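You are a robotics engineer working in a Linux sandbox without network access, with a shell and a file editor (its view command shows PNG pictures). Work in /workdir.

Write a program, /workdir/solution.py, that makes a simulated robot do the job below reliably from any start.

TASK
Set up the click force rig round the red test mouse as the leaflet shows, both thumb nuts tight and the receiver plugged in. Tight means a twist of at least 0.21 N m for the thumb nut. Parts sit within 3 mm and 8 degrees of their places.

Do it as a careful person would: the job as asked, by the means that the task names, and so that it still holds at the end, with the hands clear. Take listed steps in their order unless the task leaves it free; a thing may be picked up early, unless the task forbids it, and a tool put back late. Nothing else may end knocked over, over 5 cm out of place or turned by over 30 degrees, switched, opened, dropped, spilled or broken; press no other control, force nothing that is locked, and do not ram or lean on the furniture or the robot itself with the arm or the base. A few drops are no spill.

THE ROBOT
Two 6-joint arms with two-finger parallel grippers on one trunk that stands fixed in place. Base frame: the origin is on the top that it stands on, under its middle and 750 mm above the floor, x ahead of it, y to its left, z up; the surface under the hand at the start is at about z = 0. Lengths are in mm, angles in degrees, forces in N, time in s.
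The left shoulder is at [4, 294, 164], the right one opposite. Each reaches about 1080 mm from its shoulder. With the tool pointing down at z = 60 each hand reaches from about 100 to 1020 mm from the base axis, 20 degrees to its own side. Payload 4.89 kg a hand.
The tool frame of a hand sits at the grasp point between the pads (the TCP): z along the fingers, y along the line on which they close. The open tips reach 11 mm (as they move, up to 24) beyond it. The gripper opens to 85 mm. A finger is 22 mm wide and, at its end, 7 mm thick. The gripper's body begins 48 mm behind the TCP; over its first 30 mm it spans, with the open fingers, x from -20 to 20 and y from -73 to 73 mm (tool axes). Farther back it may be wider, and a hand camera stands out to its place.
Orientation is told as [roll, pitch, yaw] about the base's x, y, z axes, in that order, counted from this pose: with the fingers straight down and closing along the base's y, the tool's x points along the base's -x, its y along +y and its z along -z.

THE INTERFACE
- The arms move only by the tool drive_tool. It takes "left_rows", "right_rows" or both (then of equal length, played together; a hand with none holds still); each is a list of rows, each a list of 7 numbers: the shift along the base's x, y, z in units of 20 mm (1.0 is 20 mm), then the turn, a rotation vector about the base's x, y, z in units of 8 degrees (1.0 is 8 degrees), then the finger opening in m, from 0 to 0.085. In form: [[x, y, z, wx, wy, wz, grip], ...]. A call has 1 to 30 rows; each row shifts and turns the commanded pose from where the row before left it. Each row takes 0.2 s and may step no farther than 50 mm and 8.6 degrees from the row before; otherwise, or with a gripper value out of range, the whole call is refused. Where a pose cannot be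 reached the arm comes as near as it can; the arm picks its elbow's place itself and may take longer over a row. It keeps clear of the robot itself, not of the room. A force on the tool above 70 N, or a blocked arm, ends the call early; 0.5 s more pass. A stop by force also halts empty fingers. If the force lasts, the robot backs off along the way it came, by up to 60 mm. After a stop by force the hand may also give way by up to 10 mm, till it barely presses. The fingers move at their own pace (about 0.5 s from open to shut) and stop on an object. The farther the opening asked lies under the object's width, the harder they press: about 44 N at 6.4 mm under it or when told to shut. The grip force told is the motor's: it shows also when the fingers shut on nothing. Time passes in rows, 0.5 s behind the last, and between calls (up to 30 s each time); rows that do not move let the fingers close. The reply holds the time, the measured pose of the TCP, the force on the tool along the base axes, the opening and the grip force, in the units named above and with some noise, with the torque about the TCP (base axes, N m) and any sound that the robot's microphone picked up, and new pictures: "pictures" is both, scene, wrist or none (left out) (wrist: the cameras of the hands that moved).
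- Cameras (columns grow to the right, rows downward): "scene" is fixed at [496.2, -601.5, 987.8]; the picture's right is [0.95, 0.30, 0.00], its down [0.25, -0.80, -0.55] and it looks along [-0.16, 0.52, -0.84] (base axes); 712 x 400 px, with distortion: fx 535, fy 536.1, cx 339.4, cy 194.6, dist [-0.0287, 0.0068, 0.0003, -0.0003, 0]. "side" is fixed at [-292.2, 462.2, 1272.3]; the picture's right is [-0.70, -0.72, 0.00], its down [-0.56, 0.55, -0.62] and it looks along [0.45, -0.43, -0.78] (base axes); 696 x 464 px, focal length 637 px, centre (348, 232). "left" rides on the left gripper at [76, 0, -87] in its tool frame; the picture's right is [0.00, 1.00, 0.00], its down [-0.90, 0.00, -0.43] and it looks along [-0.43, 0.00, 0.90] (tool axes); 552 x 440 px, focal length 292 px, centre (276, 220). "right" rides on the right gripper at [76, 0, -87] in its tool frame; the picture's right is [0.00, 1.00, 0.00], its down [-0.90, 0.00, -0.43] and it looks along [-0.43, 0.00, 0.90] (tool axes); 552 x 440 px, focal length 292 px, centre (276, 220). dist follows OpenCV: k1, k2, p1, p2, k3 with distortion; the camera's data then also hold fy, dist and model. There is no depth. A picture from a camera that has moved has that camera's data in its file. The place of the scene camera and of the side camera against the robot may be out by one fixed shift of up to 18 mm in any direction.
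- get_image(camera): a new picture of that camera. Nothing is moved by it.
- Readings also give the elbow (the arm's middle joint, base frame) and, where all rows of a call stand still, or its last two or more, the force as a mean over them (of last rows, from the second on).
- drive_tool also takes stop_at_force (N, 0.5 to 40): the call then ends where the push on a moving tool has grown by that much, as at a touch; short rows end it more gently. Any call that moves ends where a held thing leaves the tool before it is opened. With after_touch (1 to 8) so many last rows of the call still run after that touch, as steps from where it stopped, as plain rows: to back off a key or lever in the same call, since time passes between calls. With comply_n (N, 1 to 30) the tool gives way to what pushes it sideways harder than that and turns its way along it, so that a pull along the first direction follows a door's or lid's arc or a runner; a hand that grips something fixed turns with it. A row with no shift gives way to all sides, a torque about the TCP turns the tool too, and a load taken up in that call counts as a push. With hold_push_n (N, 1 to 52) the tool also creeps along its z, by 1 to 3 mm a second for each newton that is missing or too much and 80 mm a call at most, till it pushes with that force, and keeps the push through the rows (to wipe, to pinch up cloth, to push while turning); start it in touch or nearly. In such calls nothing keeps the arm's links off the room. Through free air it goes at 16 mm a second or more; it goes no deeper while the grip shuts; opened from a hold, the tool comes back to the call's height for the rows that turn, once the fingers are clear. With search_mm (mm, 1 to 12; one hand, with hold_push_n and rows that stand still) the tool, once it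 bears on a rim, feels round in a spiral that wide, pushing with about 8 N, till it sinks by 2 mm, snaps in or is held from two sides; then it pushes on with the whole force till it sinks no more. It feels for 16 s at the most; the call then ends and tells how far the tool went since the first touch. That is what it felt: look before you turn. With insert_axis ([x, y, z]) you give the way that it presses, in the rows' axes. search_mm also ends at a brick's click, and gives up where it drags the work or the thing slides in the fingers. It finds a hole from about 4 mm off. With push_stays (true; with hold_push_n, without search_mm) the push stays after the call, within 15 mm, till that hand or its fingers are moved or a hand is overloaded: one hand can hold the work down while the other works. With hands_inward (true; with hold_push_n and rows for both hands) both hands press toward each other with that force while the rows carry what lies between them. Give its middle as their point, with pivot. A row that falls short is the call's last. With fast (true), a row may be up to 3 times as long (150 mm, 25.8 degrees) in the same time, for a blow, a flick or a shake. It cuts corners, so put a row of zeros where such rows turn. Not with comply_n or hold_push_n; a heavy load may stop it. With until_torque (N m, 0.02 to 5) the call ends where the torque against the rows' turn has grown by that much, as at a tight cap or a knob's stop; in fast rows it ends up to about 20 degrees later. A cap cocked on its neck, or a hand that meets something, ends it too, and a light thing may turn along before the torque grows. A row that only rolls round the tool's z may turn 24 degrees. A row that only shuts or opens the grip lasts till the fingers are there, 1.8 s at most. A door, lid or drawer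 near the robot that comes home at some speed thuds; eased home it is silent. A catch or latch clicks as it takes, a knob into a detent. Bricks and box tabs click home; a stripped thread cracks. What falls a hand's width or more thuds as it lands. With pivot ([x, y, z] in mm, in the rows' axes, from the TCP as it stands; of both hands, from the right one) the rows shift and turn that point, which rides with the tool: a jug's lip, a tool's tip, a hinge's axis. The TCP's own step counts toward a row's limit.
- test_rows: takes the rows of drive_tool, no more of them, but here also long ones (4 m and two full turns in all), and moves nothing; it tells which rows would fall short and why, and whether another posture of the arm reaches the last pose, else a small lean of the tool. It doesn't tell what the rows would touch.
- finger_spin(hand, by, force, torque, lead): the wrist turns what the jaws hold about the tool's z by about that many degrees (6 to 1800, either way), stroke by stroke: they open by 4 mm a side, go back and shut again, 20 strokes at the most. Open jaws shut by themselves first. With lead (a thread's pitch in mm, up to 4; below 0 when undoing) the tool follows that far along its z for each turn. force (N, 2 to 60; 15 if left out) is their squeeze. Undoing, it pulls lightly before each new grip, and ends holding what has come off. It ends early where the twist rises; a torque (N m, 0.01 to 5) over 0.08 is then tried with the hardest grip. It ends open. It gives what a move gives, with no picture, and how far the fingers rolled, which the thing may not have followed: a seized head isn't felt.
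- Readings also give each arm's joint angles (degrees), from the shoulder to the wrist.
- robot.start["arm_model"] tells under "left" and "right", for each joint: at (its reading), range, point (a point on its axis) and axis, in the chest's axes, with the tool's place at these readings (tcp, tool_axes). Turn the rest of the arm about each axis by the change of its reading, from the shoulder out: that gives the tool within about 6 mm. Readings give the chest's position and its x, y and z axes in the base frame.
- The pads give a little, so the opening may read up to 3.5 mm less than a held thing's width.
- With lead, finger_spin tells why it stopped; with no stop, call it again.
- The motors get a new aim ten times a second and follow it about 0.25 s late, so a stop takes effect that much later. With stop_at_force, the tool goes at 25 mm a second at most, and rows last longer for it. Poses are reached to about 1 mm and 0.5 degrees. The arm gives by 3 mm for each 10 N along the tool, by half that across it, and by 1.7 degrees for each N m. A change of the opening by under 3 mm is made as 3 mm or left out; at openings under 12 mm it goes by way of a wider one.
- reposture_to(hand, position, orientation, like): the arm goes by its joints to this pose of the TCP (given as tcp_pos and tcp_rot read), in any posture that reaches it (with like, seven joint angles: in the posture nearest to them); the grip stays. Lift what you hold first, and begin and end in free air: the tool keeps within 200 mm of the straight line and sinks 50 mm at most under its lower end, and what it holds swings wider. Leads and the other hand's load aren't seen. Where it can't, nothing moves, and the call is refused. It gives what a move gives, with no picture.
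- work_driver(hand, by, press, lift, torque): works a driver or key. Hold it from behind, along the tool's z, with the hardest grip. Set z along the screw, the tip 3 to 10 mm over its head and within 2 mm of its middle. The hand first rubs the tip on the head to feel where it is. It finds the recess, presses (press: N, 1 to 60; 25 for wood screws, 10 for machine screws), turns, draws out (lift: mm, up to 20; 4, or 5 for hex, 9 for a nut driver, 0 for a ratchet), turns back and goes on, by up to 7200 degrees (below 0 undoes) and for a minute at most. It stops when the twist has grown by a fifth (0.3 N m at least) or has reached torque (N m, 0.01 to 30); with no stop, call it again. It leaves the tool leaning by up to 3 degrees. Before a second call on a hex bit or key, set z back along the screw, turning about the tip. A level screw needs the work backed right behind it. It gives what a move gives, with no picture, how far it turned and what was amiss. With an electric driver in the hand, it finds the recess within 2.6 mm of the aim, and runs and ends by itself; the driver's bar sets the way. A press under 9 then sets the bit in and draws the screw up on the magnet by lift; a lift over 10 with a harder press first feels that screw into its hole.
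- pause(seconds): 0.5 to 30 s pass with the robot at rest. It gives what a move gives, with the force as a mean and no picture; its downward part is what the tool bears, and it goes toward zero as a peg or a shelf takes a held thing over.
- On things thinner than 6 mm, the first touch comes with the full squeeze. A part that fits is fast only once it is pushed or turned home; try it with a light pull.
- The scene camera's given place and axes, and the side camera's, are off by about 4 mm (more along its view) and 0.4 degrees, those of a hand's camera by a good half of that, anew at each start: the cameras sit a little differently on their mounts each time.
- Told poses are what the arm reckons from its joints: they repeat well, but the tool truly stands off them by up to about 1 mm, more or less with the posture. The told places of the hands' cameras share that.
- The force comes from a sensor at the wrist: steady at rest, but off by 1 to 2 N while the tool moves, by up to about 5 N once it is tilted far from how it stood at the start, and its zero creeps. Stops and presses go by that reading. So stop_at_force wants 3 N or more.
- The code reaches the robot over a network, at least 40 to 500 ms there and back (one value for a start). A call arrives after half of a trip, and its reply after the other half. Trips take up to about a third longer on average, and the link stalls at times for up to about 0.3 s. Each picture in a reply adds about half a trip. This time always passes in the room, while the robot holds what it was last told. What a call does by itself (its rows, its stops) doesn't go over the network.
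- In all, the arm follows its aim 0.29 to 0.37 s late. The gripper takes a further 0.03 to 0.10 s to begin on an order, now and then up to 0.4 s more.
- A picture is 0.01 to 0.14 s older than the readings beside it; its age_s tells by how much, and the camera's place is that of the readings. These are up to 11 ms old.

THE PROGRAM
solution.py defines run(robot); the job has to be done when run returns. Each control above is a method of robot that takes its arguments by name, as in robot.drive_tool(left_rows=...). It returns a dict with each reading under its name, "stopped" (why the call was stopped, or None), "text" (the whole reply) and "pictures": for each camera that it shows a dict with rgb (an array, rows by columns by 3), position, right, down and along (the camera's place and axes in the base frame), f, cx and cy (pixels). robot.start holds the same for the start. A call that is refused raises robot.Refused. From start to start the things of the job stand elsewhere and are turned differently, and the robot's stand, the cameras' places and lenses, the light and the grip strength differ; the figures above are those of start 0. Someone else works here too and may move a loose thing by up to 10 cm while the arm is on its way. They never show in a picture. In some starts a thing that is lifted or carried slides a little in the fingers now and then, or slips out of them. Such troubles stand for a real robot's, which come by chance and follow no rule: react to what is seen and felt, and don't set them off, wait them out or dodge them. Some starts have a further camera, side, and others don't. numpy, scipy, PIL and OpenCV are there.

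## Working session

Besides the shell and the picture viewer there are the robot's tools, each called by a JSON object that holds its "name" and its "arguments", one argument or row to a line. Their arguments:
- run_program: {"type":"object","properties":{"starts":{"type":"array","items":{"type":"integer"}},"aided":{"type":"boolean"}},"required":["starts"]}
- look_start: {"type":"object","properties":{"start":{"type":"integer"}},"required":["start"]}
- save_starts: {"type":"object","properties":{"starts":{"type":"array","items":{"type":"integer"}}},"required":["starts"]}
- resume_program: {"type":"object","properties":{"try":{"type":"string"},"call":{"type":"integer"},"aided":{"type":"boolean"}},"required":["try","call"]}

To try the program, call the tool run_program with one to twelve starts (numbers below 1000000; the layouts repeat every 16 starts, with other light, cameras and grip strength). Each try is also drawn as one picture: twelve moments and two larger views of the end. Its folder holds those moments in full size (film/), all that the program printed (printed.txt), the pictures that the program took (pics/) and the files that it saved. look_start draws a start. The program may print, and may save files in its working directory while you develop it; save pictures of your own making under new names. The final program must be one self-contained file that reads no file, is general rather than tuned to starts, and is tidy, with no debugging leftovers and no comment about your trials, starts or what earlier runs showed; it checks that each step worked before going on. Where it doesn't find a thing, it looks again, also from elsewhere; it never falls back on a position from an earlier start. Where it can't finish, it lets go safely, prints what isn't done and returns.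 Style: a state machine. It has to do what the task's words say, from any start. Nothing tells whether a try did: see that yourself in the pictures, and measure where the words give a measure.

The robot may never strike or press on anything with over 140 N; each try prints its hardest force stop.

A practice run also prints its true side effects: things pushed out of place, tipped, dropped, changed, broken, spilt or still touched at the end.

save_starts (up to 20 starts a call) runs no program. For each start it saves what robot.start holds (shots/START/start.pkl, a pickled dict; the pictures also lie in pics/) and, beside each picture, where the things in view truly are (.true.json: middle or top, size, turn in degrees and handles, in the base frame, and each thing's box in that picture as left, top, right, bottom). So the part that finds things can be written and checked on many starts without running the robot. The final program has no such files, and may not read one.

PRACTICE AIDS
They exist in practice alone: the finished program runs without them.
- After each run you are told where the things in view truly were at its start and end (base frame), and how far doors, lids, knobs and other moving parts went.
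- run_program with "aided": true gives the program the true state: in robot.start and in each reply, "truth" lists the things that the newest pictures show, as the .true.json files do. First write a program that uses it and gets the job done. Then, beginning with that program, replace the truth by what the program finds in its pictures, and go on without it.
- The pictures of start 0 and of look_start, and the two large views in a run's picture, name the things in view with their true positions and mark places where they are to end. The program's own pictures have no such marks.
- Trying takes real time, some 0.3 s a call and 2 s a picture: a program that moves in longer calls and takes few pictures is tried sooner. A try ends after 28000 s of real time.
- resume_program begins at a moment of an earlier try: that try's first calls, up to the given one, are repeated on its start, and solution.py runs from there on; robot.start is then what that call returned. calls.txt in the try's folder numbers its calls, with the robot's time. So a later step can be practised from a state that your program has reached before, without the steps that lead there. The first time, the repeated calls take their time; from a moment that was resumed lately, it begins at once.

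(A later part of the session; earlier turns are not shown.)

```bash
cd /workdir && cat src/30_shapes.py src/47_scene.py
```

```text
# ---------------------------------------------------------------------------- shapes of the things

# For each paint, the direction in RGB in which it stands out from what lies round it.
CONTRAST = {
    "white": (0.33, 0.33, 0.33), "steel": (0.33, 0.33, 0.33), "cream": (1.5, 1.5, -2.0), "black": (-0.33, -0.33, -0.33),
    "slate": (-0.9, -0.3, 0.4), "hole": (-0.33, -0.33, -0.33), "red": (0.6, -0.4, -0.2),
    "orange": (0.5, 0.0, -0.5), "brass": (0.4, 0.2, -0.6), "blue": (-0.6, 0.0, 0.5), "wheel": (-0.6, 0.4, 0.2),
}


class Piece:
    """A convex solid in one paint; one with no paint only hides and obstructs."""

    def __init__(self, paint, points):
        hull = ConvexHull(points)
        self.paint, self.points = paint, np.asarray(points, float)[hull.vertices]
        self.planes = np.unique(hull.equations.round(4), axis=0)
        self.centre = (self.points.min(0) + self.points.max(0)) / 2
        self.radius = np.linalg.norm(self.points - self.centre, axis=1).max()

    def entry(self, eye, points):
        """Where each ray from the eye enters the solid: 1 at its point, infinite for a miss."""
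        rays, entry = points - eye, np.full(len(points), np.inf)
        to_centre = self.centre - eye
        near = to_centre @ to_centre - (unit(rays) @ to_centre) ** 2 < self.radius ** 2
        if near.any():
            slope = rays[near] @ self.planes[:, :3].T
            share = -(self.planes[:, :3] @ eye + self.planes[:, 3]) / np.where(slope == 0, 1e-9, slope)
            enter, leave = np.where(slope < 0, share, 0).max(1), np.where(slope >= 0, share, np.inf).min(1)
            entry[near] = np.where(enter < leave, enter, np.inf)
        return entry

    def skin(self):
        """Points that cover the surface."""
        low, high = self.points.min(0), self.points.max(0)
        pitch = np.clip(self.radius / 12, 1.5, 6.0)
        ticks = [np.linspace(a, b, int((b - a) / pitch) + 2) for a, b in zip(low, high)]
        grid = np.stack(np.meshgrid(*ticks), axis=-1).reshape(-1, 3)
        heights = grid @ self.planes[:, :3].T + self.planes[:, 3]
        height, face = heights.max(1), heights.argmax(1)
        shell = (height < 0.01) & (height > -0.9 * pitch)
        return np.vstack([self.points[::3], (grid - height[:, None] * self.planes[face, :3])[shell]])


class Shape:
    """Convex pieces, and flat marks on them: each a paint, an outline and the way that it faces."""

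    def __init__(self, pieces, marks=()):
        self.pieces, self.marks = pieces, marks
        self.points = np.vstack([piece.points for piece in pieces])
        self.skin = np.vstack([piece.skin() for piece in pieces])
        self.centre = (self.points.min(0) + self.points.max(0)) / 2
        self.radius = np.linalg.norm(self.points - self.centre, axis=1).max()
        self.height = self.points[:, 2].max()
        self.boxes = np.array([[piece.points.min(0), piece.points.max(0)] for piece in pieces])


def lathed(paint, profile, centre=(0.0, 0.0)):
    return Piece(paint, np.vstack([circle(radius, z, centre) for z, radius in profile]))


def block(paint, half_x, half_y, bottom, top, centre=(0.0, 0.0)):
    return Piece(paint, np.vstack([rectangle(half_x, half_y, z, centre) for z in (bottom, top)]))


def hole(radius, z, centre=(0.0, 0.0)):
    return "hole", circle(radius, z, centre), Z


def bore(radius, top, centre=(0.0, 0.0)):
    return [hole(radius, top, centre), ("hole", circle(radius, 0.0, centre), -Z)]


def mouse_layers(layers):
    """Rounded outlines, each given by its height, rear, front and half width."""
    along, across = circle(1.0, count=48)[:, :2].T
    along, across = np.sign(along) * np.abs(along) ** 0.68, np.sign(across) * np.abs(across) ** 0.68
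    across *= 1 - 0.024 * along
    return np.vstack([np.c_[(front + rear + along * (front - rear)) / 2, across * half, np.full(48, z)]
                      for z, rear, front, half in layers])


# The rig's frame lies on the table under the middle of the plate, x toward the posts.
PLATE_TOP, POST_TOP, SOCKET_TOP = 14.0, 79.0, 32.0
PIN_HOLES = [(41.45, 26.42), (41.45, -26.42), (-47.8, 27.87), (-47.8, -27.87)]
POSTS = [(25.0, 78.0), (25.0, -78.0)]
GUIDES = [(25.0, 14.5), (25.0, -14.5)]
SOCKET = (-38.0, -78.0)
LETTERING = [rectangle(7, 45, PLATE_TOP, (-71, 25)), rectangle(7, 14, SOCKET_TOP, (-54, -78))]
BENCH_DEPTH = 205.0  # how far the bench is free behind the leaflet's lower edge
HOLDER_FLOOR = 9.0
RACK_TOP = 20.0
RACK_HOLES = [(x, y) for x in (24.0, -22.0) for y in (60.0, 20.0, -20.0, -60.0)]

SHAPES = {
    "plate": Shape([block("slate", 80, 110, 0, PLATE_TOP), block("black", 18, 23, PLATE_TOP, SOCKET_TOP, (-43, -78))]
                   + [lathed(None, [(PLATE_TOP, 4), (66, 4)], at) for at in POSTS]
                   + [lathed("steel", [(66, 4), (76, 4), (POST_TOP, 3)], at) for at in POSTS]
                   + [lathed("white", [(PLATE_TOP, 4), (PLATE_TOP + 0.4, 4)], at) for at in rectangle(70, 100, 0)],
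                   [hole(4.2, PLATE_TOP, at) for at in PIN_HOLES]
                   + [("hole", rectangle(2.5, 6.25, SOCKET_TOP, SOCKET), Z)]),
    "rack": Shape([block("black", 45, 85, 0, RACK_TOP)],
                  [hole(radius, RACK_TOP, at) for at, radius in zip(RACK_HOLES, (6.25, 6.25, 3.2, 3.2) + (4.3,) * 4)]),
    "holder": Shape([block("black", 20, 25, 0, 20)]),
    "leaflet": Shape([Piece("white", apply(shift(0, 0, 4) @ turn(Y, -60.3), box_corners((0, -210, -3), (302, 210, 0)))),
                      Piece(None, apply(shift(0, 0, 4) @ turn(Y, -60.3), box_corners((0, -209, -9), (60, 209, -1)))),
                      Piece(None, np.vstack([rectangle(85, 100, 0, (95, 0)), rectangle(1, 100, 200, (125, 0))]))]),
    "mast": Shape([lathed(None, [(0, 47), (85, 47)]), block(None, 84, 30, 85, 109, (-4, 0))]),
    "pin": Shape([lathed("steel", [(0, 2.8), (1.2, 3.9), (9, 3.9)]), lathed("cream", [(9, 6), (23, 6), (28.5, 3.4)])]),
    "spacer": Shape([lathed("black", [(0, 10), (40, 10)])], bore(4.4, 40)),
    "nut": Shape([lathed("black", [(0, 8), (3.4, 8)]), lathed("orange", [(3.4, 14.7), (15, 14.7)])], bore(4.2, 15)),
    "bush": Shape([lathed("white", [(0, 6), (11, 6)]), lathed("white", [(11, 9.5), (20, 9.5)])], bore(3.3, 20)),
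    "weight": Shape([lathed("brass", [(0, 10.8), (18, 10.8)])], bore(3.3, 18)),
    "plunger": Shape([lathed("black", [(0, 1), (1.5, 2.1), (5.5, 3)]), lathed("steel", [(5.5, 2.7), (40.2, 2.7)]),
                      lathed("steel", [(40.2, 8.9), (44.3, 8.9)]), lathed("steel", [(44.3, 2.6), (66, 2.6), (69, 1.4)])]),
    "bridge": Shape([block("blue", 95, 16, 0, 12)],
                    [rim for x, radius in ((78, 4.8), (-78, 4.8), (14.5, 6.25), (-14.5, 6.25))
                     for rim in bore(radius, 12, (x, 0))]),
    "receiver": Shape([block("steel", 2.25, 6, 0, 12),
                       Piece("red", np.vstack([block(None, 3.3, 7.3, 12, 33).points, block(None, 3.9, 7.9, 12.6, 32.4).points]))]),
    "mouse": Shape([Piece(None, mouse_layers([(0, -48, 48, 26), (6, -49, 49, 27)])),
                    Piece("red", mouse_layers([(6, -50, 50, 27.7), (12, -50.3, 50.3, 28), (18, -49.5, 48.8, 28.3),
                                               (24, -44.3, 38, 25.3), (29, -34.3, 18.6, 17), (32, -20, 0, 6)]))],
                   [("wheel", apply(shift(27.5, 0, 27.3) @ turn(Y, 14), rectangle(11.5, 4.5, 0)), Z)]),
}


@dataclass(eq=False)
class Hold:
    """A place where the pads can take a part, in the part's frame."""
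    width: float
    band: tuple  # the stretch of the part's axis that should lie between the pads
    flat: float = 0.0  # half the length of the faces that the pads meet; 0 where the part is round
    closing: tuple = (0, 1, 0)
    floors: tuple = ()  # each a direction, and how far along it from the part's end the pads have to stay
    penalty: float = 0.0  # holds that have one serve only to move the part to a better place
    aside: tuple = (0, 0)  # where the pads' middle is, off the part's axis

    @property
    def bears(self):
        """Whether it is near enough to the part's middle to lift it by."""
        return abs(self.aside[0]) < 50

    def fills(self, gap):
        return -4.5 < gap - self.width < 2

    @property
    def face(self):
        return np.array([(self.aside[0] + x, self.aside[1], z)
                         for x in sorted({-self.flat, 0, self.flat}) for z in np.linspace(*self.band, 12)])


@dataclass
class Part:
    """What there is to know about a kind of part, apart from its shape."""
    count: int
    paint: str
    tilts: tuple  # at which it can rest on a level surface
    holds: list
    sunk: float  # the height on it that the pads have to stay above when it is seated
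    symmetry: float = 0.0  # the turn about its axis that leaves it the same; 0 for any
    reversible: bool = False  # the same upside down


def by_the_ends(length):
    return Hold(length, (length / 2,) * 2, flat=1.5, closing=(0, 0, 1), penalty=3.0)


PARTS = {
    "mouse": Part(1, "red", (0,), [Hold(56, (10, 20), 10, way) for way in (Y, -Y)], 4, symmetry=360),
    "bridge": Part(1, "blue", (0,), [Hold(32, (2, 12), 10, penalty=abs(x) / 30, aside=(x, 0)) for x in (0, 40, -40, 80, -80)],
                   1, symmetry=180, reversible=True),
    "receiver": Part(1, "red", (0, 90), [Hold(15.5, (17, 33), 3.5, way) for way in (Y, -Y)] + [by_the_ends(33)], 12,
                     symmetry=360),
    "nut": Part(2, "orange", (0, 180, 90), [Hold(29.5, (4, 15))], 2),
    "weight": Part(2, "brass", (0, 90), [Hold(22, (4, 18)), by_the_ends(18)], 0, reversible=True),
    "spacer": Part(2, "black", (0, 90), [Hold(20, (23, 40)), by_the_ends(40)], 0, reversible=True),
    "pin": Part(4, "white", (0, 90), [Hold(12, (11, 23)), by_the_ends(28.5)], 10),
    "bush": Part(2, "white", (0, 180, 90, 70), [Hold(19, (11, 20)), by_the_ends(20)], 11),
    "plunger": Part(2, "white", (80.7,), [Hold(6, (46, 66), floors=((Z, 46.0),)),
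                                          Hold(6, (18, 38), floors=((-Z, 30.5),), penalty=1.0)]
                    + [Hold(4.1, (42.2, 42.2), 1.5, Z, ((X, 13.0),), 4.0, (6.5, y)) for y in (0, 5, -5)], 44.3),
}


@dataclass(eq=False)
class Thing:
    kind: str
    pose: np.ndarray
    score: float = 1.0
    sharpness: float = 0.0
    failures: int = 0

    @property
    def shape(self):
        return SHAPES[self.kind]

    @property
    def centre(self):
        return apply(self.pose, self.shape.centre)

    @property
    def tilt(self):
        return float(np.degrees(np.arccos(np.clip(self.pose[2, 2], -1, 1))))


def resting_pose(kind, attitude, yaw, spot):
    """The pose of a part that rests with its middle over the spot."""
    shape, pose = SHAPES[kind], turn(Z, yaw) @ attitude
    return shift(np.subtract(spot, (*apply(pose, shape.centre)[:2], apply(pose, shape.points)[:, 2].min()))) @ pose


class Patch:
    """A patch of one paint in a view: its outline, and its middle, length and heading on the table."""

    def __init__(self, view, pixels):
        self.view, self.hull = view, cv2.convexHull(pixels).astype(np.float32)
        (x, y), sides, yaw = cv2.minAreaRect(view.on_level(self.hull[:, 0], 12.0)[:, :2].astype(np.float32))
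        self.spot, self.width, self.length = np.array([x, y, 12.0]), min(sides), max(sides)
        self.middle, self.yaw = view.project(self.spot), yaw + 90 * (sides[1] > sides[0])

    def likeness(self, hull):
        """How well it matches another convex outline: their common area over their joint area."""
        common = cv2.intersectConvexConvex(self.hull, hull)[0]
        return common / (cv2.contourArea(self.hull) + cv2.contourArea(hull) - common + 1e-6)

    def likeness_to(self, points):
        return self.likeness(cv2.convexHull(self.view.project(points).astype(np.float32)))


def level_freedoms(thing):
    """The ways in which a thing at rest on a level surface can be out of place."""
    is_round = thing.kind in PARTS and not PARTS[thing.kind].symmetry and abs(thing.pose[2, 2]) > 0.999
    return sliding(X, Y) + ([] if is_round else turning(thing, Z))


def overlap(first, second):
    """How deep two things would lie in each other."""
    if np.linalg.norm(first.centre - second.centre) > first.shape.radius + second.shape.radius:
        return 0.0
    small, large = sorted((first, second), key=lambda thing: thing.shape.radius)
    points = apply(inverse(large.pose) @ small.pose, np.vstack([small.shape.skin] + [piece.centre for piece in small.shape.pieces]))
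    return max(-(points @ piece.planes[:, :3].T + piece.planes[:, 3]).max(axis=1).min() for piece in large.shape.pieces)


def holder_under(thing):
    """The holder, in a list, where the thing is the receiver standing in it."""
    stands = thing.kind == "receiver" and thing.tilt < 1 and abs(thing.pose[2, 3] - HOLDER_FLOOR) < 1
    return [Thing("holder", raised(thing.pose, -HOLDER_FLOOR))] if stands else []


class Scene:
    """Where everything is: the fittings of the workplace, the loose parts and the parts built into the rig."""
    CREDIBLE, CERTAIN = 0.4, 0.64

    def __init__(self):
        self.fittings = {"mast": Thing("mast", np.eye(4))}
        self.loose, self.built = [], []
        self.work_radius = 540.0

    @property
    def things(self):
        return [*self.fittings.values(), *self.built, *self.loose]

    def ground(self, point):
        """The height of the level surface under the point."""
        for kind in ("plate", "rack", "holder"):
            if kind in self.fittings:
                low, high = SHAPES[kind].boxes[0]
                local = apply(inverse(self.fittings[kind].pose), point)
                if (low < local)[:2].all() and (local < high)[:2].all():
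                    return float(high[2])
        return 0.0

    def is_possible(self, thing):
        """Whether a part can rest like this: not on a brink, and not inside something else."""
        if holder_under(thing):
            return True
        return (len({self.ground(spot) for spot in thing.centre + circle(4, count=4)}) == 1
                and all(overlap(thing, other) < 2 for other in [*self.fittings.values(), *self.built]))

    def guesses(self, paint, patch):
        """The parts, in every way that they can rest, that a patch of paint might be, and how like it they look."""
        if paint == "white":  # of a standing pin, often only the top is lit
            pose = raised(shift(patch.view.on_level(patch.middle, 26.0)), -26.0)
            yield Thing("pin", pose), 0.2 + patch.likeness_to(apply(pose, circle(5, 26.0)))
        for kind, part in PARTS.items():
            if part.paint != paint or not 0.2 < patch.length / (2 * SHAPES[kind].radius) < 1.5:
                continue
            for tilt, level in itertools.product(part.tilts, (0.0, PLATE_TOP, RACK_TOP)):
                in_holder = kind == "receiver" and tilt == 0
                attitude, floor = turn(Y, tilt), level + HOLDER_FLOOR * in_holder
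                height = Thing(kind, resting_pose(kind, attitude, 0, (0, 0, floor))).centre[2]
                x, y, _ = patch.view.on_level(patch.middle, height)
                if level != (0.0 if in_holder else self.ground((x, y, 0))):
                    continue
                if in_holder:
                    yaws = range(-75, 90, 30)
                elif not part.symmetry and tilt % 180 == 0:
                    yaws = [0]
                else:
                    halved = part.reversible or (part.symmetry == 180 and tilt == 0)
                    turns = np.arange(0, 180 if halved else 360, 180 if SHAPES[kind].radius > 30 else 45)
                    yaws = patch.yaw + turns
                for angle in yaws:
                    pose = resting_pose(kind, attitude, angle, (x, y, floor))
                    yield Thing(kind, pose), 0.1 * (tilt % 180 == 0) + patch.likeness_to(apply(pose, SHAPES[kind].points))

    def weigh(self, thing, views, reach, others):
        """The thing fitted to its best views, scored by its edges and its paint; None where they show too little."""
        results = []
        for view in sorted(views, key=lambda view: np.linalg.norm(view.eye - thing.centre)):
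            if len(results) < 3 and view.overlooks(thing.centre, thing.shape.radius):
                found = fit(thing, [view], level_freedoms(thing), reach, others + holder_under(thing))
                result = Thing(thing.kind, found.pose, found.score * min(1.0, 0.5 + found.share / 1.6),
                               found.share ** 2 * view.scale(thing.centre), thing.failures)
                if found.share > 0.4:
                    result.score *= view.painted_share(result) if thing.kind in PARTS else 1.0
                    results.append(result)
        if not results:
            return None
        best = max(results, key=lambda result: result.sharpness * result.score)
        best.score = np.average([result.score for result in results], weights=[result.sharpness for result in results])
        return best

    def patches(self, view, paint):
        """The patches of a paint in the work area that are not on the rig's or the workplace's own surfaces."""
        plate = self.fittings["plate"]
        alike = ("leaflet", "mast") if paint == "black" else ("leaflet",)
        margin = int(1000 / view.eye[2])
        ignored = view.silhouette([thing for thing in self.fittings.values() if thing.kind in alike]
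                                  + [thing for thing in self.built if PARTS[thing.kind].paint == paint], margin)
        if paint == "white":
            bright = [piece.points for piece in plate.shape.pieces[2:]] + LETTERING
            ignored |= view.cover([apply(plate.pose, points) for points in bright], margin)
        patches = []
        for strength, span in itertools.product(range(1, int(view.paints[paint].max()) + 1), (3, 11)):
            mask = ((view.paints[paint] >= strength) & ~ignored).astype(np.uint8)
            groups = cv2.connectedComponents(cv2.dilate(mask, np.ones((span, span), np.uint8)))[1] * mask
            for rows, columns in value_indices(groups, ignore_value=0).values():
                if len(rows) > 14:
                    patch = Patch(view, np.c_[columns, rows].astype(np.int32))
                    if (view.overlooks(patch.spot) and np.linalg.norm(patch.spot - plate.centre) < self.work_radius
                            and patch.width > 3 and all(patch.likeness(other.hull) < 0.7 for other in patches)):
                        patches.append(patch)
        return patches

    def discover(self, views, known):
        """Parts that account for the patches of paint that nothing known accounts for."""
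        found, standing = [], [*self.fittings.values(), *self.built]
        for paint, view in itertools.product(dict.fromkeys(part.paint for part in PARTS.values()), views):
            for patch in self.patches(view, paint):
                sure = [thing for thing in known + found if thing.score > self.CERTAIN
                        and (PARTS[thing.kind].paint == paint or paint in ("white", "black"))]
                if view.covers(sure, patch.middle):
                    continue
                guesses = dict(self.guesses(paint, patch))
                options = []
                for guess in sorted(guesses, key=guesses.get, reverse=True)[:14]:
                    if guesses[guess] < 0.33 or (options and options[-1].score > 0.85):
                        break
                    option = self.weigh(guess, [view], np.clip(guess.shape.radius / 5, 4, 12), standing)
                    if option and option.score > self.CREDIBLE:
                        options.append(option)
                for option in sorted(options, key=lambda thing: -thing.score)[:3]:
                    option = self.weigh(option, views, 3, standing + [thing for thing in sure if overlap(thing, option) < 2])
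                    if option and self.is_possible(option):
                        found.append(option)
        return found

    def update(self, views):
        """Brings the loose things up to date with what the views show."""
        rack = self.fittings.get("rack")
        again = rack and self.weigh(rack, views, 4, self.things)
        if rack is None or (again and again.score < 0.3):
            rack = find_by_holes("rack", RACK_HOLES, RACK_TOP, views) or rack
        if rack:
            self.fittings["rack"] = rack

        unseen, seen = [], []
        for thing in self.loose:
            again = self.weigh(thing, views, 4, self.things)
            if again is None or (again.sharpness < 0.55 and again.score < thing.score):
                unseen.append(thing)
            else:
                seen.append(again)
        ranked = sorted(seen + unseen + self.discover(views, seen), key=lambda thing: -thing.score)
        self.loose = []
        for thing in ranked:
            surplus = sum(other.kind == thing.kind for other in self.loose + self.built) >= PARTS[thing.kind].count
            if thing.score > (self.CERTAIN if surplus else self.CREDIBLE) \
                    and all(overlap(thing, other) < 2 for other in self.loose):
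                self.loose.append(thing)
        for thing in reversed(self.loose):
            for holder in holder_under(thing):
                self.fittings["holder"] = self.weigh(holder, views, 6, [thing]) or holder

    def loose_of(self, kind):
        return [thing for thing in self.loose if thing.kind == kind]

    def forget_at(self, thing):
        self.loose = [other for other in self.loose if overlap(thing, other) < 2]

    def build(self, thing):
        self.forget_at(thing)
        self.built.append(thing)

    def nearest(self, thing, within):
        """The loose part of the same kind that is now about where the thing was, or None."""
        apart = {other: np.linalg.norm(other.centre - thing.centre) for other in self.loose_of(thing.kind)}
        return min((other for other in apart if apart[other] < within), key=apart.get, default=None)
```

```bash
cd /workdir && cat src/50_hand.py src/65_crew.py
```

```text
# ---------------------------------------------------------------------------- one hand

class Hand:
    """Drives one arm, and keeps its commanded pose (aim), its latest readings and what it holds (load, grip)."""
    PARKS = ((50, 350, 340), (25, 420, 400), (0, 460, 420), (75, 350, 340), (-20, 460, 420))  # swing, reach, height

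    def __init__(self, robot, side):
        self.robot, self.side, self.other = robot, side, None
        self.linkage = Linkage(robot.start["arm_model"][side], robot.start["chest position"])
        self.outward, self.camera = -self.linkage.sense, Camera()
        self.load, self.grip = None, None
        self.read(robot.start)
        self.aim, self.opening = self.pose, WIDE_OPEN
        self.parks = [shift(self.linkage.foot * (1, 1, 0)) @ turn(Z, self.outward * swing)
                      @ tool_pose((out, -self.outward * Linkage.SIDESTEP, height)) for swing, out, height in self.PARKS]
        self.parked_balls = [self.balls(park) for park in self.parks]
        self.unreachable = []

    def read(self, reply):
        self.reply = reply
        self.pose = shift(reply[self.side + "_tcp_pos"])
        told = Rotation.from_euler("xyz", reply[self.side + "_tcp_rot"], degrees=True)
        self.pose[:3, :3] = told.as_matrix() @ np.diag([-1.0, 1.0, -1.0])
        self.gap = float(np.clip(reply[self.side + "_finger_gap"], 0, WIDE_OPEN))
        self.force = np.array(reply.get(self.side + "_mean force", reply[self.side + "_force"]), float)
        self.heard = reply.get("text", "").partition("heard:")[2].partition("\n")[0]
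        if self.load:
            self.load.pose = self.pose @ self.grip

    def balls(self, pose=None, limbs=("shoulder", "upper", "fore", "wrist", "hand")):
        solved = self.linkage.solve((self.pose if pose is None else pose)[None], self.gap)[1]
        return np.vstack([solved[limb][0] for limb in limbs])

    def line(self, start, end, step=30.0):
        """Poses one row apart, rolling the way round that the last joint allows."""
        tilt = np.cross(start[:3, 2], end[:3, 2])
        tilt = unit(tilt) * np.degrees(np.arctan2(np.linalg.norm(tilt), start[:3, 2] @ end[:3, 2]))
        roll = rotation_between(turn(tilt) @ start, end) @ end[:3, 2]

        def spaced(roll):
            count = int(np.ceil(max(distance(start, end) / step, np.hypot(np.linalg.norm(tilt), roll) / 8.3, 1)))
            poses = np.array([turn(tilt, k / count) @ start @ turn(Z, roll * k / count) for k in range(count + 1)])
            poses[:, :3, 3] = np.linspace(start[:3, 3], end[:3, 3], count + 1)
            return poses

        poses = spaced(roll)
        last_joint = np.unwrap(self.linkage.solve(poses, 0)[0][:, 5], period=360)
        surplus = 360 * np.round(last_joint[-1] / 360)
        return list((spaced(roll - self.linkage.sense * surplus) if surplus else poses)[1:])

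    def rows(self, poses):
        return {self.side + "_rows": [[*((end[:3, 3] - start[:3, 3]) / 20).tolist(),
                                       *(rotation_between(start, end) / 8).tolist(), self.opening / 1000]
                                      for start, end in zip([self.aim, *poses], poses)]}

    def drive(self, poses, look=False, **options):
        """Plays the poses as rows; returns False where the arm ended before the last."""
        for first in range(0, len(poses), 30):
            batch = poses[first:first + 30]
            if look and first + 30 >= len(poses):
                options["pictures"] = "wrist"
            self.read(self.robot.drive_tool(**self.rows(batch), **options))
            if self.reply["stopped"] or "out of reach" in self.reply["text"]:
                self.aim = self.pose
                return False
            self.aim = batch[-1]
        return True

    def follow(self, poses):
        if not self.drive(poses):
            raise Trouble(f"the {self.side} arm stopped on its way: {self.reply['stopped'] or 'out of reach'}")

    def move(self, pose, step=30.0):
        self.follow(self.line(self.aim, pose, step))

    def settle(self, pose):
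        """Moves to the pose, and takes out what the arm stays off it; it moves by whole mm and half degrees only."""
        self.move(pose)
        for _ in range(2):
            short, askew = (pose - self.pose)[:3, 3], rotation_between(self.pose, pose)
            short, askew = np.round(short) * (np.abs(short) > 0.6), np.round(2 * askew) / 2 * (np.abs(askew) > 0.35)
            if short.any() or askew.any():
                self.aim = shift(pose[:3, 3] - short) @ turn(-askew) @ shift(-pose[:3, 3]) @ pose
                self.move(pose)

    def trim(self, pose, point):
        """Picks the whole-mm steps that bring a point of the tool's frame, along the closing line, to where the pose has it."""
        steps, closing = np.mgrid[-2:3, -2:3, 0:1].reshape(3, -1).T, pose[:3, 1]
        for _ in range(3):
            left = apply(pose - self.pose, point) - steps
            best = (np.abs(left @ closing) + 0.03 * np.linalg.norm(left, axis=1) + 0.1 * steps.any(axis=1)).argmin()
            if steps[best].any():
                self.move(shift(steps[best]) @ self.aim)

    def feel(self, pose, force, step=1.5):
        """Creeps toward the pose; returns whether something stopped the hand."""
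        return not self.drive(self.line(self.aim, pose, step), stop_at_force=force)

    def press(self, force):
        """Pushes the load straight down, feeling round for its way if it bears on a rim."""
        self.drive([self.aim] * 4, hold_push_n=force, search_mm=3, insert_axis=[0, 0, -1])
        self.aim = self.pose

    def spin(self, **arguments):
        """Turns what is between the fingers; returns why that stopped early, if it did."""
        self.read(self.robot.finger_spin(hand=self.side, **arguments))
        self.aim, self.opening = self.pose, self.gap
        return self.reply["stopped"] or ""

    def set_fingers(self, opening):
        self.opening = float(np.clip(opening, 0, WIDE_OPEN))
        self.drive([self.aim] * 2)

    def pinch(self, opening):
        """Like set_fingers, but slowly enough not to knock over what is balanced between the fingers."""
        rows = [[0.0] * 6 + [gap / 1000] for gap in np.linspace(self.opening, opening, int(abs(self.opening - opening) / 3) + 1)[1:]]
        self.opening = opening
        self.read(self.robot.drive_tool(**{self.side + "_rows": rows + rows[-1:]}))

    def look(self):
        picture = self.robot.get_image(camera=self.side)["pictures"][self.side]
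        balls = np.vstack([self.balls(limbs=("shoulder", "upper", "fore")), self.other.balls(), MAST_POLE])
        view = View(picture, self.camera, self.pose[:3, 3], self.gap, balls)
        if self.load:
            self.load.pose = view.tool @ self.grip
        return view


# ---------------------------------------------------------------------------- keeping clear

def extents(poses, boxes):
    """Lowest and highest corners, poses by boxes, of the upright boxes round the boxes that each pose carries."""
    middles = np.einsum("nij,bj->nbi", poses[:, :3, :3], boxes.mean(axis=1)) + poses[:, None, :3, 3]
    halves = np.einsum("nij,bj->nbi", np.abs(poses[:, :3, :3]), (boxes[:, 1] - boxes[:, 0]) / 2)
    return middles - halves, middles + halves


def lowest(poses, boxes):
    return extents(poses, boxes)[0][..., 2].min(axis=1)


def least_distance(points, poses, boxes, limit):
    """For each pose, how near the points come to the boxes that it carries, up to the limit."""
    def between(points, lows, highs):
        low, high = lows.reshape(-1, 3).min(axis=0) - limit, highs.reshape(-1, 3).max(axis=0) + limit
        for axis in (2, 1, 0):
            points = points[(points[:, axis] > low[axis]) & (points[:, axis] < high[axis])]
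        return points

    least = np.full(len(poses), float(limit))
    for first in range(0, len(poses), 6):
        batch = slice(first, first + 6)
        lows, highs = extents(poses[batch], boxes)
        around = between(points, lows, highs)
        for index, (low, high) in enumerate(boxes if len(around) else ()):
            near = between(around, lows[:, index], highs[:, index])
            if len(near):
                local = (near - poses[batch, None, :3, 3]) @ poses[batch, :3, :3]
                over = np.maximum(np.abs(local - (low + high) / 2) - (high - low) / 2, 0)
                least[batch] = np.minimum(least[batch], np.sqrt(np.einsum("npi,npi->np", over, over).min(axis=1)))
    return least


class Space:
    """Tells how much room an arm has among the things as they are now, and finds ways through them."""
    BERTH, CRUISE = 14.0, 52.0

    def __init__(self, scene, leave_out=None):
        self.leaflet = scene.fittings.get("leaflet")
        self.skin = np.vstack([apply(thing.pose, thing.shape.skin) for thing in scene.things if thing is not leave_out])
        self.tall = cKDTree(self.skin[self.skin[:, 2] > 45][::5])

    def arm_room(self, hand, poses, gap, others):
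        """For each pose, the room to spare: to the arm's limits, itself and tall things, then to each other arm pose."""
        joints, limbs = hand.linkage.solve(poses, gap)
        low, high = hand.linkage.limits.T
        body, arm, tip, whole = (np.concatenate([limbs[name] for name in names], axis=1) for names in (
            ("shoulder", "upper"), ("fore", "wrist"), ("wrist", "hand"), ("upper", "fore", "wrist", "hand")))
        room = [4 * np.minimum(joints - low - 6, high - joints - 6).min(axis=1), 4 * (joints[:, 2] - 22),
                4 * (68 - np.abs(joints[:, 4] - 90)), ball_gap(tip, body) - 43, ball_gap(limbs["hand"], limbs["fore"]) - 10,
                ball_gap(whole, MAST_POLE) - 22, (arm[..., 2] - arm[..., 3]).min(axis=1) - 60,
                (self.tall.query(arm[..., :3], distance_upper_bound=90)[0] - arm[..., 3]).min(axis=1) - 12]
        if self.leaflet:
            room.append(BENCH_DEPTH - (apply(inverse(self.leaflet.pose), tip[..., :3])[..., 0] + tip[..., 3]).max(axis=1))
        return np.array([np.min(room, axis=0)] + [ball_gap(whole, balls) - 40 for balls in others])

    def finger_room(self, poses, width, opening):
        """For each pose, how near the hand comes to other things while it comes down and shuts."""
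        boxes = hand_boxes(opening)
        skin = self.skin[self.skin[:, 2] > lowest(poses, hand_boxes(width)).min() - 1.2]
        room = [least_distance(skin, poses, hand_boxes(width)[:4], 10.0), lowest(poses, boxes[4:]) - 4,
                least_distance(self.skin, poses, boxes[-4:], 14.0) - 4]
        return np.min(room + [least_distance(skin, raised(poses, lift), boxes, 10.0) for lift in (0, 28, 56)], axis=0)

    def travel_room(self, hand, poses):
        """The room to spare for moving at speed: well off all things, and higher than any loose part stands."""
        poses = np.array(poses)
        room = list(self.arm_room(hand, poses, hand.gap, [hand.other.balls()]))
        moving = [(poses, hand_boxes(hand.gap))] + ([(poses @ hand.grip, hand.load.shape.boxes)] if hand.load else [])
        for carriers, boxes in moving:
            room += [least_distance(self.skin, carriers, boxes, self.BERTH) - self.BERTH, lowest(carriers, boxes) - self.CRUISE]
        return np.array(room)

    def waypoints(self, hand, start, goal):
        """Poses that a way might lead through: over its ends, and scattered between them."""
        random, floor = np.random.default_rng(0), max(start[2, 3], goal[2, 3])
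        poses = [raised(pose, floor + lift - pose[2, 3]) for pose in (start, goal) for lift in (1, 25, 50, 85, 130, 200)]
        for spread in np.geomspace(25, 200, 70):
            share = random.choice([0, 1, random.random()])
            point = start[:3, 3] * (1 - share) + goal[:3, 3] * share + random.normal(0, spread, 3)
            point = np.clip(point, (120, -620, min(start[2, 3], goal[2, 3])), (620, 620, 420))
            like = start if random.random() > share else goal
            poses.append(shift(point - like[:3, 3]) @ like if random.random() < 0.7
                         else tool_pose(point, hand.linkage.easy_yaw(point) + random.uniform(-120, 120)))
        return np.array(poses)

    def route(self, hand, goal):
        """The rows of a low and short way to the goal that nowhere has less room than its ends, or None."""
        ends = self.travel_room(hand, [hand.aim, goal])
        if ends[:2, 1].min() < -6 or ends[2, 1] < 0.5 - self.BERTH:
            return None
        needed = np.minimum(ends.min(axis=1, keepdims=True), 0) - 0.4
        direct = hand.line(hand.aim, goal)
        if (self.travel_room(hand, direct) >= needed).all():
            return direct
        nodes = self.waypoints(hand, hand.aim, goal)
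        nodes = np.array([hand.aim, goal, *nodes[(self.travel_room(hand, nodes) >= needed).all(axis=0)]])
        points, rolls = nodes[:, :3, 3], hand.linkage.solve(nodes, hand.gap)[0][:, 5]
        costs = np.linalg.norm((points[:, None] - points) * (1, 1, 2), axis=2) + 0.5 * np.abs(rolls[:, None] - rolls) + 15
        legs = {}
        while len(legs) < 250:
            before, way = dijkstra(costs, indices=0, return_predecessors=True)[1], [1]
            while way[0] > 0:
                way.insert(0, before[way[0]])
            if way[0] < 0:
                break
            for leg in zip(way, way[1:]):
                if leg not in legs:
                    legs[leg] = hand.line(*nodes[list(leg)])
                    blocked = (self.travel_room(hand, legs[leg]) < needed).any(axis=0)
                    if blocked.any():
                        costs += 40 * (costs > 0) * passes_near(points, legs[leg][blocked.argmax()][:3, 3], 25)
                        costs[leg] = 0
                        break
            else:
                return [pose for leg in zip(way, way[1:]) for pose in legs[leg]]
        return None


def passes_near(points, spot, radius):
    """For each pair of points, whether the line between them passes within the radius of the spot."""
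    lines, offsets = points - points[:, None], (spot - points)[:, None]
    share = np.clip((lines * offsets).sum(axis=2) / ((lines ** 2).sum(axis=2) + 1e-9), 0, 1)
    return np.linalg.norm(offsets - share[..., None] * lines, axis=2) < radius


# ---------------------------------------------------------------------------- both arms together

class Arms:
    """Moves the two hands about the scene without touching anything, and looks with their cameras."""

    def __init__(self, robot, scene):
        self.scene, self.hands = scene, [Hand(robot, side) for side in ("left", "right")]
        self.hands[0].other, self.hands[1].other = self.hands[::-1]

    def go(self, hand, goal):
        """Moves the hand along a clear way; returns False where there is none."""
        poses = [goal] if np.allclose(hand.aim, goal) else Space(self.scene).route(hand, goal)
        if poses:
            hand.follow(poses)
        return bool(poses)

    def rest(self, hand):
        return np.allclose(hand.aim, hand.parks[0]) or self.go(hand, hand.parks[0])

    def rest_both(self):
        for hand in self.hands * 2:
            self.rest(hand)

    def reach(self, hand, goal, *later):
        """Like go, but first parks the other arm if it is in the way of the goal or of the later poses."""
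        other = hand.other
        own, stay, *room = Space(self.scene).arm_room(hand, np.array([goal, *later]), hand.gap,
                                                      [other.balls(), *other.parked_balls]).min(axis=1)
        if own < -6:
            return False
        if stay > (0 if other.aim[2, 3] > 300 else 150) and self.go(hand, goal):
            return True
        for index in np.argsort(-np.minimum(room, 30), kind="stable"):
            if room[index] > 0:
                parked = self.go(other, other.parks[index]) or (self.rest(hand) and self.go(other, other.parks[index]))
                if parked and self.go(hand, goal):
                    return True
        return False

    def hover(self, spot, tool, turned=0.0):
        """Brings a hand into the tool pose, given from the spot, at any yaw; returns that hand, or None."""
        for hand in sorted(self.hands, key=lambda hand: np.linalg.norm(hand.aim[:3, 3] - spot)):
            for yaw in hand.linkage.easy_yaw(spot) + turned + np.array([0, 60, -60, 120, -120, 180]):
                if self.reach(hand, upright(spot, yaw) @ tool):
                    return hand
        return None

    def look_at(self, spot, height, turned=0.0):
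        """A view of the spot from above, in a list; an empty one where no hand gets there."""
        hand = self.hover(spot * (1, 1, 0), tool_pose((60, 0, height), 0, 10), turned)
        return [hand.look()] if hand else []

    def look_from(self, hand, poses):
        return [hand.look() for pose in poses if self.go(hand, pose)]

    def look_twice(self, hand):
        """Two views from near the hand's pose, which together tell depth."""
        middle, views = hand.aim, []
        for pose in (middle @ shift(0, -28, 0), middle @ shift(0, 28, 0), middle, raised(middle, 30)):
            if len(views) < 2:
                views += self.look_from(hand, [pose])
        return views

    def look_round(self, hand, attempt=0):
        """Views of the hand's half of the bench, from other places at each attempt."""
        side, swerve = hand.outward, 25 * np.sin(2.4 * attempt)
        self.rest(hand.other)
        return self.look_from(hand, [tool_pose((x - abs(swerve), side * y + swerve, 260), side * yaw + swerve, 10)
                                     for x, y, yaw in ((330, 470, 90), (330, 260, 90), (150, 110, 0), (340, 40, 0))])

    def calibrate(self, hand):
        """Learns how the hand's camera sits, and with that the plate's pose; returns the views taken."""
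        plate = self.scene.fittings["plate"]
        self.rest(hand.other)
        yaws = hand.linkage.easy_yaw(plate.centre) + np.array([-135, -45, 45, 135])
        views = self.look_from(hand, [upright(plate.pose[:3, 3], yaw) @ tool_pose((40, 0, height))
                                      for yaw, height in zip(yaws, (150, 120, 150, 120))])
        if len(views) < 2:
            raise Trouble(f"the {hand.side} hand does not get over the base plate")
        for _ in range(2):
            hand.camera.mount_error, pose, misfit = calibrated_mount(plate, views)
            plate.pose = upright(pose[:3, 3], heading(pose[:3, 0]))
            for view in views:
                view.mask_robot()
        note(self, 'calib', hand.side, len(views), hand.camera.mount_error, pose[:3, 3], round(misfit, 2))  # DEV
        return views


# ---------------------------------------------------------------------------- close looks

def rig_in(scene, views):
    """The rig's pose as these views have it: the arm's readings are off by a little, differently in each posture."""
    plate = scene.fittings["plate"]
    found = fit(plate, views, sliding(X, Y, Z) + turning(plate, Z), 1.5, scene.things)
    note(None, ' rig', found.pose[:3, 3] - plate.pose[:3, 3], rotation_between(plate.pose, found.pose)[2], found.score, found.edges)  # DEV
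    if found.score < 0.2:
        raise Trouble("the base plate does not show where it was")
    return found.pose


def part_on(seat, step, scene, views):
    """The step's part as it shows on its seat or on the way down to it, or None."""
    others, best = [thing for thing in scene.things if thing is not step.part], None
    for lift in (0, *np.arange(step.depth, 2, -4.5)):
        thing = Thing(step.kind, raised(seat, lift))
        tilts = turning(thing, X, Y)
        spins = turning(thing, Z) if PARTS[step.kind].symmetry else []
        for freedoms, reach in ((tilts + sliding(Z) if step.kind == "plunger" else sliding(X, Y, Z / 2), 4),
                                (sliding(X, Y, Z) + tilts + spins, 0), (sliding(X, Y, Z) + tilts + spins, 0)):
            found = fit(thing, views, freedoms, reach, others, stiffness=2.0)
            thing.pose = found.pose
        painted = max(view.painted_share(thing, others) for view in views)
        thing.score = found.score * painted * min(1.0, found.edges / 40) - (0.1 if lift else 0.0)
        if (thing.pose - seat)[2, 3] < (-6 if step.kind == "weight" else -4):
            thing.score = 0.0
        if best is None or thing.score > best.score:
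            best = thing
        if best.score > 0.6:
            break
    note(None, ' on', step.kind, best.centre - apply(seat, best.shape.centre), best.tilt, best.score)  # DEV
    return best if best.score > 0.42 else None


def sits(part, seat):
    """Whether the part is in its place. Only a weight has the play to be just outside it, so it gets a margin."""
    off = part.centre - apply(seat, part.shape.centre)
    askew = np.linalg.norm(rotation_between(seat, part.pose)) if PARTS[part.kind].symmetry else part.tilt
    return np.hypot(*off[:2]) < (2.3 if part.kind == "weight" else 3) and abs(off[2]) < 3 and askew < 8


def grip_in(hand, views):
    """The load's pose in the tool frame as the views have it; the known one unless another fits clearly better."""
    tool = views[-1].tool
    views = [view.moved_with_hand(views[-1]) for view in views]
    load = Thing(hand.load.kind, tool @ hand.grip)
    across, closing, along = tool[:3, :3].T
    slack = sliding(across, closing, along) + turning(load, across, closing, along)
    scores = {}
    for name, freedoms, reach, handicap in (("still", [], 0, 0.0), ("sunk", sliding(Z), 12, 0.12),
                                            ("swung", sliding(Z) + turning(load, closing), 10, 0.18),
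                                            ("moved", sliding(across, along) + turning(load, closing), 7, 0.22)):
        pose = fit(load, views, freedoms, reach).pose if freedoms else load.pose
        scores[name] = fit(Thing(load.kind, pose), views, slack, 0, stiffness=150).score - handicap, pose
    best = max(scores, key=lambda name: scores[name][0])
    note(None, ' held', best, np.array([score for score, _ in scores.values()]), (inverse(tool) @ scores[best][1] - hand.grip)[:3, 3], rotation_between(load.pose, scores[best][1]) @ closing)  # DEV
    return hand.grip if best == "still" else inverse(tool) @ scores[best][1]
```

```bash
cd /workdir && cat src/60_planning.py
```

```text
# ---------------------------------------------------------------------------- planning

NUT_TORQUE, THREAD_PITCH = 0.3, 1.25  # N m, with a margin over the 0.21 asked for; mm
OUTWARD, TIP = 0.5, (0.7, 0.7)
BRIDGE_PLAY = 0.8  # on its posts, to each side
WEIGHT_PUSH, WEIGHT_REST = 2.6, 1.5  # how far a weight is made to lean, and how far it is left leaning
NEED_FASTENING = ("receiver", "nut", "plunger")
ON_SHOW = ("mouse", "receiver", "bridge", "nut", "weight")  # in the finished rig


@dataclass(eq=False)
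class Step:
    """One part's place in the rig's frame, how far it slides down to get there, and the step whose part guides it."""
    name: str
    kind: str
    seat: np.ndarray
    depth: float
    guide: "Step" = None
    short: float = 0.0  # how far above its seat the hand's way down ends
    part: Thing = None  # set once the part has been seen in its place
    touched: bool = False  # a part may have got onto the seat
    fastened: bool = False
    failures: float = 0.0

    @property
    def delicate(self):
        return self.kind in ("plunger", "weight")

    def leaning(self, by):
        """The seat over the bridge's hole, with the part leaning by that many mm down the slope of the mouse's button."""
        downhill = unit(np.array([1, OUTWARD * np.sign(self.seat[1, 3]), 0]))
        return shift(by * downhill - BRIDGE_PLAY * X) @ self.seat @ turn(np.cross(Z, downhill), by)


def leaflet_steps():
    steps = [Step(f"locating pin {n}", "pin", shift(*at, PLATE_TOP - 9), 9) for n, at in enumerate(PIN_HOLES, 1)]
    steps += [Step("receiver", "receiver", shift(*SOCKET, SOCKET_TOP - 11), 11),
              Step("mouse", "mouse", shift(-2.7, 0, PLATE_TOP), 19)]
    steps += [Step(f"spacer {n}", "spacer", shift(*at, PLATE_TOP), POST_TOP - PLATE_TOP) for n, at in enumerate(POSTS, 1)]
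    bridge = Step("bridge", "bridge", upright((25, 0, 54), 90), POST_TOP - 54)
    steps.append(bridge)
    steps += [Step(f"thumb nut {n}", "nut", shift(*at, 66), POST_TOP - 66, short=8.6) for n, at in enumerate(POSTS, 1)]
    guides = [bridge, bridge]
    for kind, z, depth, short in (("bush", 55, 11, 0), ("plunger", 40, 35, 1.5), ("weight", 84, 25, 1.0)):
        guides = [Step(f"{kind} {n + 1}", kind, shift(*GUIDES[n], z), depth, guides[n], short) for n in range(2)]
        steps += guides
    return steps


def same_poses(kind, pose):
    """The poses that a part in this pose cannot be told from, as far as they have its y axis about level."""
    part, middle = PARTS[kind], shift(SHAPES[kind].centre)
    poses = [pose]
    if part.reversible:
        poses = [option for option in (pose, pose @ middle @ turn(Y, 180) @ inverse(middle)) if option[2, 2] > -0.3]
    if part.symmetry or abs(pose[2, 2]) > 0.999:
        return [option @ turn(Z, spin) for option in poses for spin in np.arange(0, 360, part.symmetry or 15)]
    return [option @ turn(Z, heading(option[2]) + spin) for option in poses for spin in (0, 180)]


def by_attitude(kind, poses, costs):
    """The poses and all that look the same, with their costs, in groups that have the same side of the part up."""
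    groups = {}
    for pose, cost in zip(poses, costs):
        for option in same_poses(kind, pose):
            groups.setdefault(tuple(option[2, :3].round(2)), []).append((option, cost))
    return [tuple(np.array(column) for column in zip(*group)) for group in groups.values()]


def attitude_in_hand(hold, up, lean):
    """How a part is turned in the tool frame if it is taken with this lean while this side of it is up."""
    across = unit(np.cross(up, hold.closing))
    attitude = np.eye(4)
    attitude[:3, :3] = across, hold.closing, np.cross(across, hold.closing)
    return turn(Y, -lean) @ attitude


def grip_for(kind, hold, attitude, floors):
    """The part's pose in the tool frame that keeps the pads above the floors, and how much of the hold they then cover."""
    tip, face = tip_reach(hold.width), apply(attitude, hold.face)
    corners = rectangle(11, hold.width / 2 + 7, tip)
    offsets = np.mgrid[-16:16.1:0.5, 0:1, 5:35:0.5].reshape(3, -1).T - face.mean(axis=0)
    for up, height in floors + hold.floors:
        in_hand = apply(attitude, up)
        offsets = offsets[(corners @ in_hand).min() - offsets @ in_hand - (SHAPES[kind].points @ up).min() >= height]
    if not len(offsets):
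        return None, 0.0
    x, _, z = np.moveaxis(face + offsets[:, None], -1, 0)
    held = np.clip(np.minimum(11 - np.abs(x), tip - z), 0, 1).mean(axis=1)
    best = (held - 0.002 * np.abs(x.mean(axis=1)) + 0.001 * z.mean(axis=1)).argmax()
    return shift(offsets[best]) @ attitude, held[best]


@dataclass
class Stance:
    """A pose of the tool at a part, the opening of its fingers there, and how awkward that is."""
    pose: np.ndarray
    opening: float
    cost: float


@dataclass
class Plan:
    """How to take a part and where to put it: on its seat, or on the bench to be taken anew."""
    hand: Hand
    thing: Thing
    hold: Hold
    grip: np.ndarray
    pick: Stance
    put: Stance
    seats: bool
    cost: float
    tries: int = 0


class Planner:
    """Chooses the hand, the grip and the tool's poses for one loose part."""
    LEANS = (0, 15, -15, 30, -30, 36, -35, 41, -40, 45, 50)
    HOVER, CLEARANCE = 58.0, 1.6

    def __init__(self, scene, hands, thing):
        self.scene, self.hands, self.thing = scene, hands, thing
        self.part, self.space = PARTS[thing.kind], Space(scene, leave_out=thing)

    def arm_costs(self, hand, poses, width):
        room = np.minimum(*(self.space.arm_room(hand, raised(poses, lift), width, hand.other.parked_balls)
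                            for lift in (0, self.HOVER)))
        room = np.minimum(room[0], room[1:].max(axis=0))
        for pose in hand.unreachable:
            room[np.abs((poses - pose) / (0.3, 0.3, 0.3, 25)).max(axis=(1, 2)) < 1] = -1
        roll = hand.linkage.solve(poses, width)[0][:, 5]
        change = np.minimum(np.abs(poses - hand.aim)[:, :3, :3].max(axis=(1, 2)), 0.3)
        return np.where(room > 0, 2 * np.exp(-np.abs(room) / 12), np.inf) + (roll / 200) ** 2 + change

    def stances(self, poses, width, margins, hands, extra=0.0):
        """For each hand, a stance for each of these poses; the fingers open by the first margin that has room."""
        arm_costs = {hand: self.arm_costs(hand, poses, width) + extra for hand in hands}
        costs, openings = np.full(len(poses), np.inf), np.zeros(len(poses))
        for margin in margins:
            tight, opening = 0.5 * (margins[0] - margin), min(width + 2 * margin, WIDE_OPEN)
            open_to_question = np.isfinite(np.min(list(arm_costs.values()), axis=0)) & (costs > tight + 0.5)
            if open_to_question.any():
                room = self.space.finger_room(poses[open_to_question], width, opening)
                trial = np.full(len(poses), np.inf)
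                trial[open_to_question] = np.where(room > 0.7, 12 / (1 + np.abs(room)) - 12 / 11, np.inf) + tight
                openings[trial < costs], costs = opening, np.minimum(costs, trial)
        return {hand: [Stance(*values) for values in zip(poses, openings, costs + arm_costs[hand])] for hand in hands}

    def best_stances(self, *arguments):
        best = {hand: min(stances, key=lambda stance: stance.cost) for hand, stances in self.stances(*arguments).items()}
        return {hand: stance for hand, stance in best.items() if np.isfinite(stance.cost)}

    def plan_for(self, goals, costs, clearance, seats):
        """The best way to bring the part into one of the goal poses with one grip, or None."""
        kind, options, best = self.thing.kind, [], None
        for hold, (starts, _), ends, lean in itertools.product(
                self.part.holds, by_attitude(kind, [self.thing.pose], [0.0]),
                by_attitude(kind, goals, costs), self.LEANS):
            if max(abs(poses[0, 2, :3] @ hold.closing) for poses in (starts, ends[0])) < 0.4 and not (seats and hold.penalty):
                attitude = attitude_in_hand(hold, starts[0, 2, :3], lean)
                put_lean = heading(apply(attitude, ends[0][0, 2, :3])[::-2] * (-1, 1))
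                if abs(put_lean) < 1 if seats and kind == "nut" else -46 < put_lean < 56:
                    cost = 0.07 * max(abs(lean), abs(put_lean)) + 0.03 * max(-lean, 0) + hold.penalty
                    options.append((cost, hold, attitude, starts, ends))
        for cost, hold, attitude, starts, (ends, end_costs) in sorted(options, key=lambda option: option[0]):
            lower = None
            for height in (self.CLEARANCE, 8, PLATE_TOP + 2, RACK_TOP + 2):
                grip, held = grip_for(kind, hold, attitude, ((starts[0, 2, :3], height), (ends[0, 2, :3], clearance)))
                if held < 0.22 or (best and best.cost < cost + 5 * (1 - held) + 1):
                    break
                if np.array_equal(grip, lower):
                    continue
                lower = grip
                picks = self.best_stances(starts @ inverse(grip), hold.width, (7, 4.5, 2.5), self.hands)
                puts = picks and self.best_stances(raised(ends @ inverse(grip), max(1 - clearance, 0)), hold.width,
                                                   (5, 3.5), list(picks), end_costs)
                for hand, put in puts.items():
                    total = cost + 5 * (1 - held) + picks[hand].cost + put.cost + distance(hand.aim, picks[hand].pose) / 800
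                    if best is None or total < best.cost:
                        best = Plan(hand, self.thing, hold, grip, picks[hand], put, seats, total)
        return best

    def free_spots(self):
        """A few places on the bench, far from all things and from each other, with a cost for each."""
        plate, feet = self.scene.fittings["plate"], [hand.linkage.foot + circle(150) for hand in self.hands]
        spots = apply(plate.pose, np.mgrid[-220:180:20, -380:400:20, 0:1].reshape(3, -1).T)
        spots = spots[spots[:, 0] > 110]
        room = cKDTree(np.vstack([self.space.skin, *feet])[:, :2]).query(spots[:, :2])[0] - self.thing.shape.radius
        merit = np.minimum(room, 70) - 0.08 * np.linalg.norm(spots - plate.centre, axis=1)
        chosen = []
        for index in np.argsort(-merit):
            if room[index] > 12 and len(chosen) < 8 and all(np.linalg.norm(spots[index] - spot) > 70 for spot, _ in chosen):
                chosen.append((spots[index], (merit.max() - merit[index]) / 25))
        return chosen

    def set_down_plan(self, tilt):
        """The best way to set the part down at this tilt where it is easy to take again, if lying from its top end."""
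        places = list(itertools.product(self.free_spots(), range(0, 360, 30) if tilt or self.part.symmetry else [0]))
        again = np.array([upright(spot, yaw) @ (tool_pose((25, 0, 28), 0, 45) if tilt else tool_pose((0, 0, 28)))
                          for (spot, _), yaw in places])
        costs = np.min([[stance.cost for stance in stances]
                        for stances in self.stances(again, 20.0, (7,), self.hands).values()], axis=0)
        costs += [cost for (_, cost), _ in places]
        goals = np.array([resting_pose(self.thing.kind, turn(Y, tilt), yaw, spot) for (spot, _), yaw in places])
        clearance = -3.0 if self.thing.tilt > 135 > tilt else self.CLEARANCE
        return self.plan_for(goals[np.isfinite(costs)], costs[np.isfinite(costs)] - costs.min(), clearance, False)

    def drag_plan(self, plan, seat):
        """The plan, changed to the shortest free slide over the bench after which the part can be lifted; or None."""
        thing, there = self.thing, copy.copy(self)
        obstacles = np.vstack([self.space.skin] + [circle(FOOT_RADIUS, 6, hand.linkage.foot, 90) for hand in self.hands])
        for far, way, spin in itertools.product(range(40, 200, 20), circle(1, count=16), (0, 20, -20, 40, -40)):
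            moves = np.array([upright(thing.centre + share * far * way, share * spin) @ shift(-thing.centre)
                              for share in np.linspace(0, 1, 12)])
            there.thing, tools = Thing(thing.kind, moves[-1] @ thing.pose), moves @ plan.pick.pose
            if distance(there.thing.pose, seat) + thing.shape.radius > self.scene.work_radius:
                continue
            room = least_distance(obstacles, moves @ thing.pose, thing.shape.boxes, 12)
            if room.min() > min(room[0], 8) - 0.5 and room[-1] > 11:
                stances = self.stances(tools, plan.hold.width, (5,), [plan.hand])[plan.hand]
                if all(np.isfinite(stance.cost) for stance in stances) and there.plan_to_seat(seat):
                    return replace(plan, put=stances[-1])
        return None

    def plan_to_seat(self, seat):
        return self.plan_for([seat], [0.0], self.part.sunk + self.CLEARANCE, True)

    def plan(self, seat):
        """Straight to the seat if that can be done, else to the bench: nearer to upright, or just to a freer place."""
        plan = self.plan_to_seat(seat)
        resting = min(self.part.tilts, key=lambda tilt: abs(tilt - self.thing.tilt))
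        for tilt in dict.fromkeys([90 if resting == 180 else self.part.tilts[0], resting]):
            plan = plan or self.set_down_plan(tilt)
        return self.drag_plan(plan, seat) if plan and not plan.hold.bears else plan

    def replan(self, plan, seat):
        """The plan for the grip as it is now: to the seat if one is given and has room, else to the bench; or None."""
        hand, attitude = plan.hand, (plan.put if 0 in self.part.tilts else plan.pick).pose @ plan.grip
        places = list(itertools.product(self.free_spots(), range(0, 360, 30)))
        choices = [(False, [resting_pose(self.thing.kind, attitude, yaw, spot) for (spot, _), yaw in places],
                    np.array([cost for (_, cost), _ in places]))]
        on_axis = hand.grip[2, 2] < -0.998 and np.linalg.norm(hand.grip[:2, 3]) < 2.5
        if seat is not None and (on_axis or self.thing.kind != "nut"):
            choices.insert(0, (True, same_poses(self.thing.kind, seat), 0.0))
        for seats, goals, costs in choices:
            for put in self.best_stances(np.array(goals) @ inverse(hand.grip), plan.hold.width, (5, 3.5), [hand], costs).values():
                return replace(plan, grip=hand.grip, put=put, seats=seats, tries=plan.tries * seats,
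                               pick=replace(plan.pick, pose=plan.pick.pose @ plan.grip @ inverse(hand.grip)))
        return None
```

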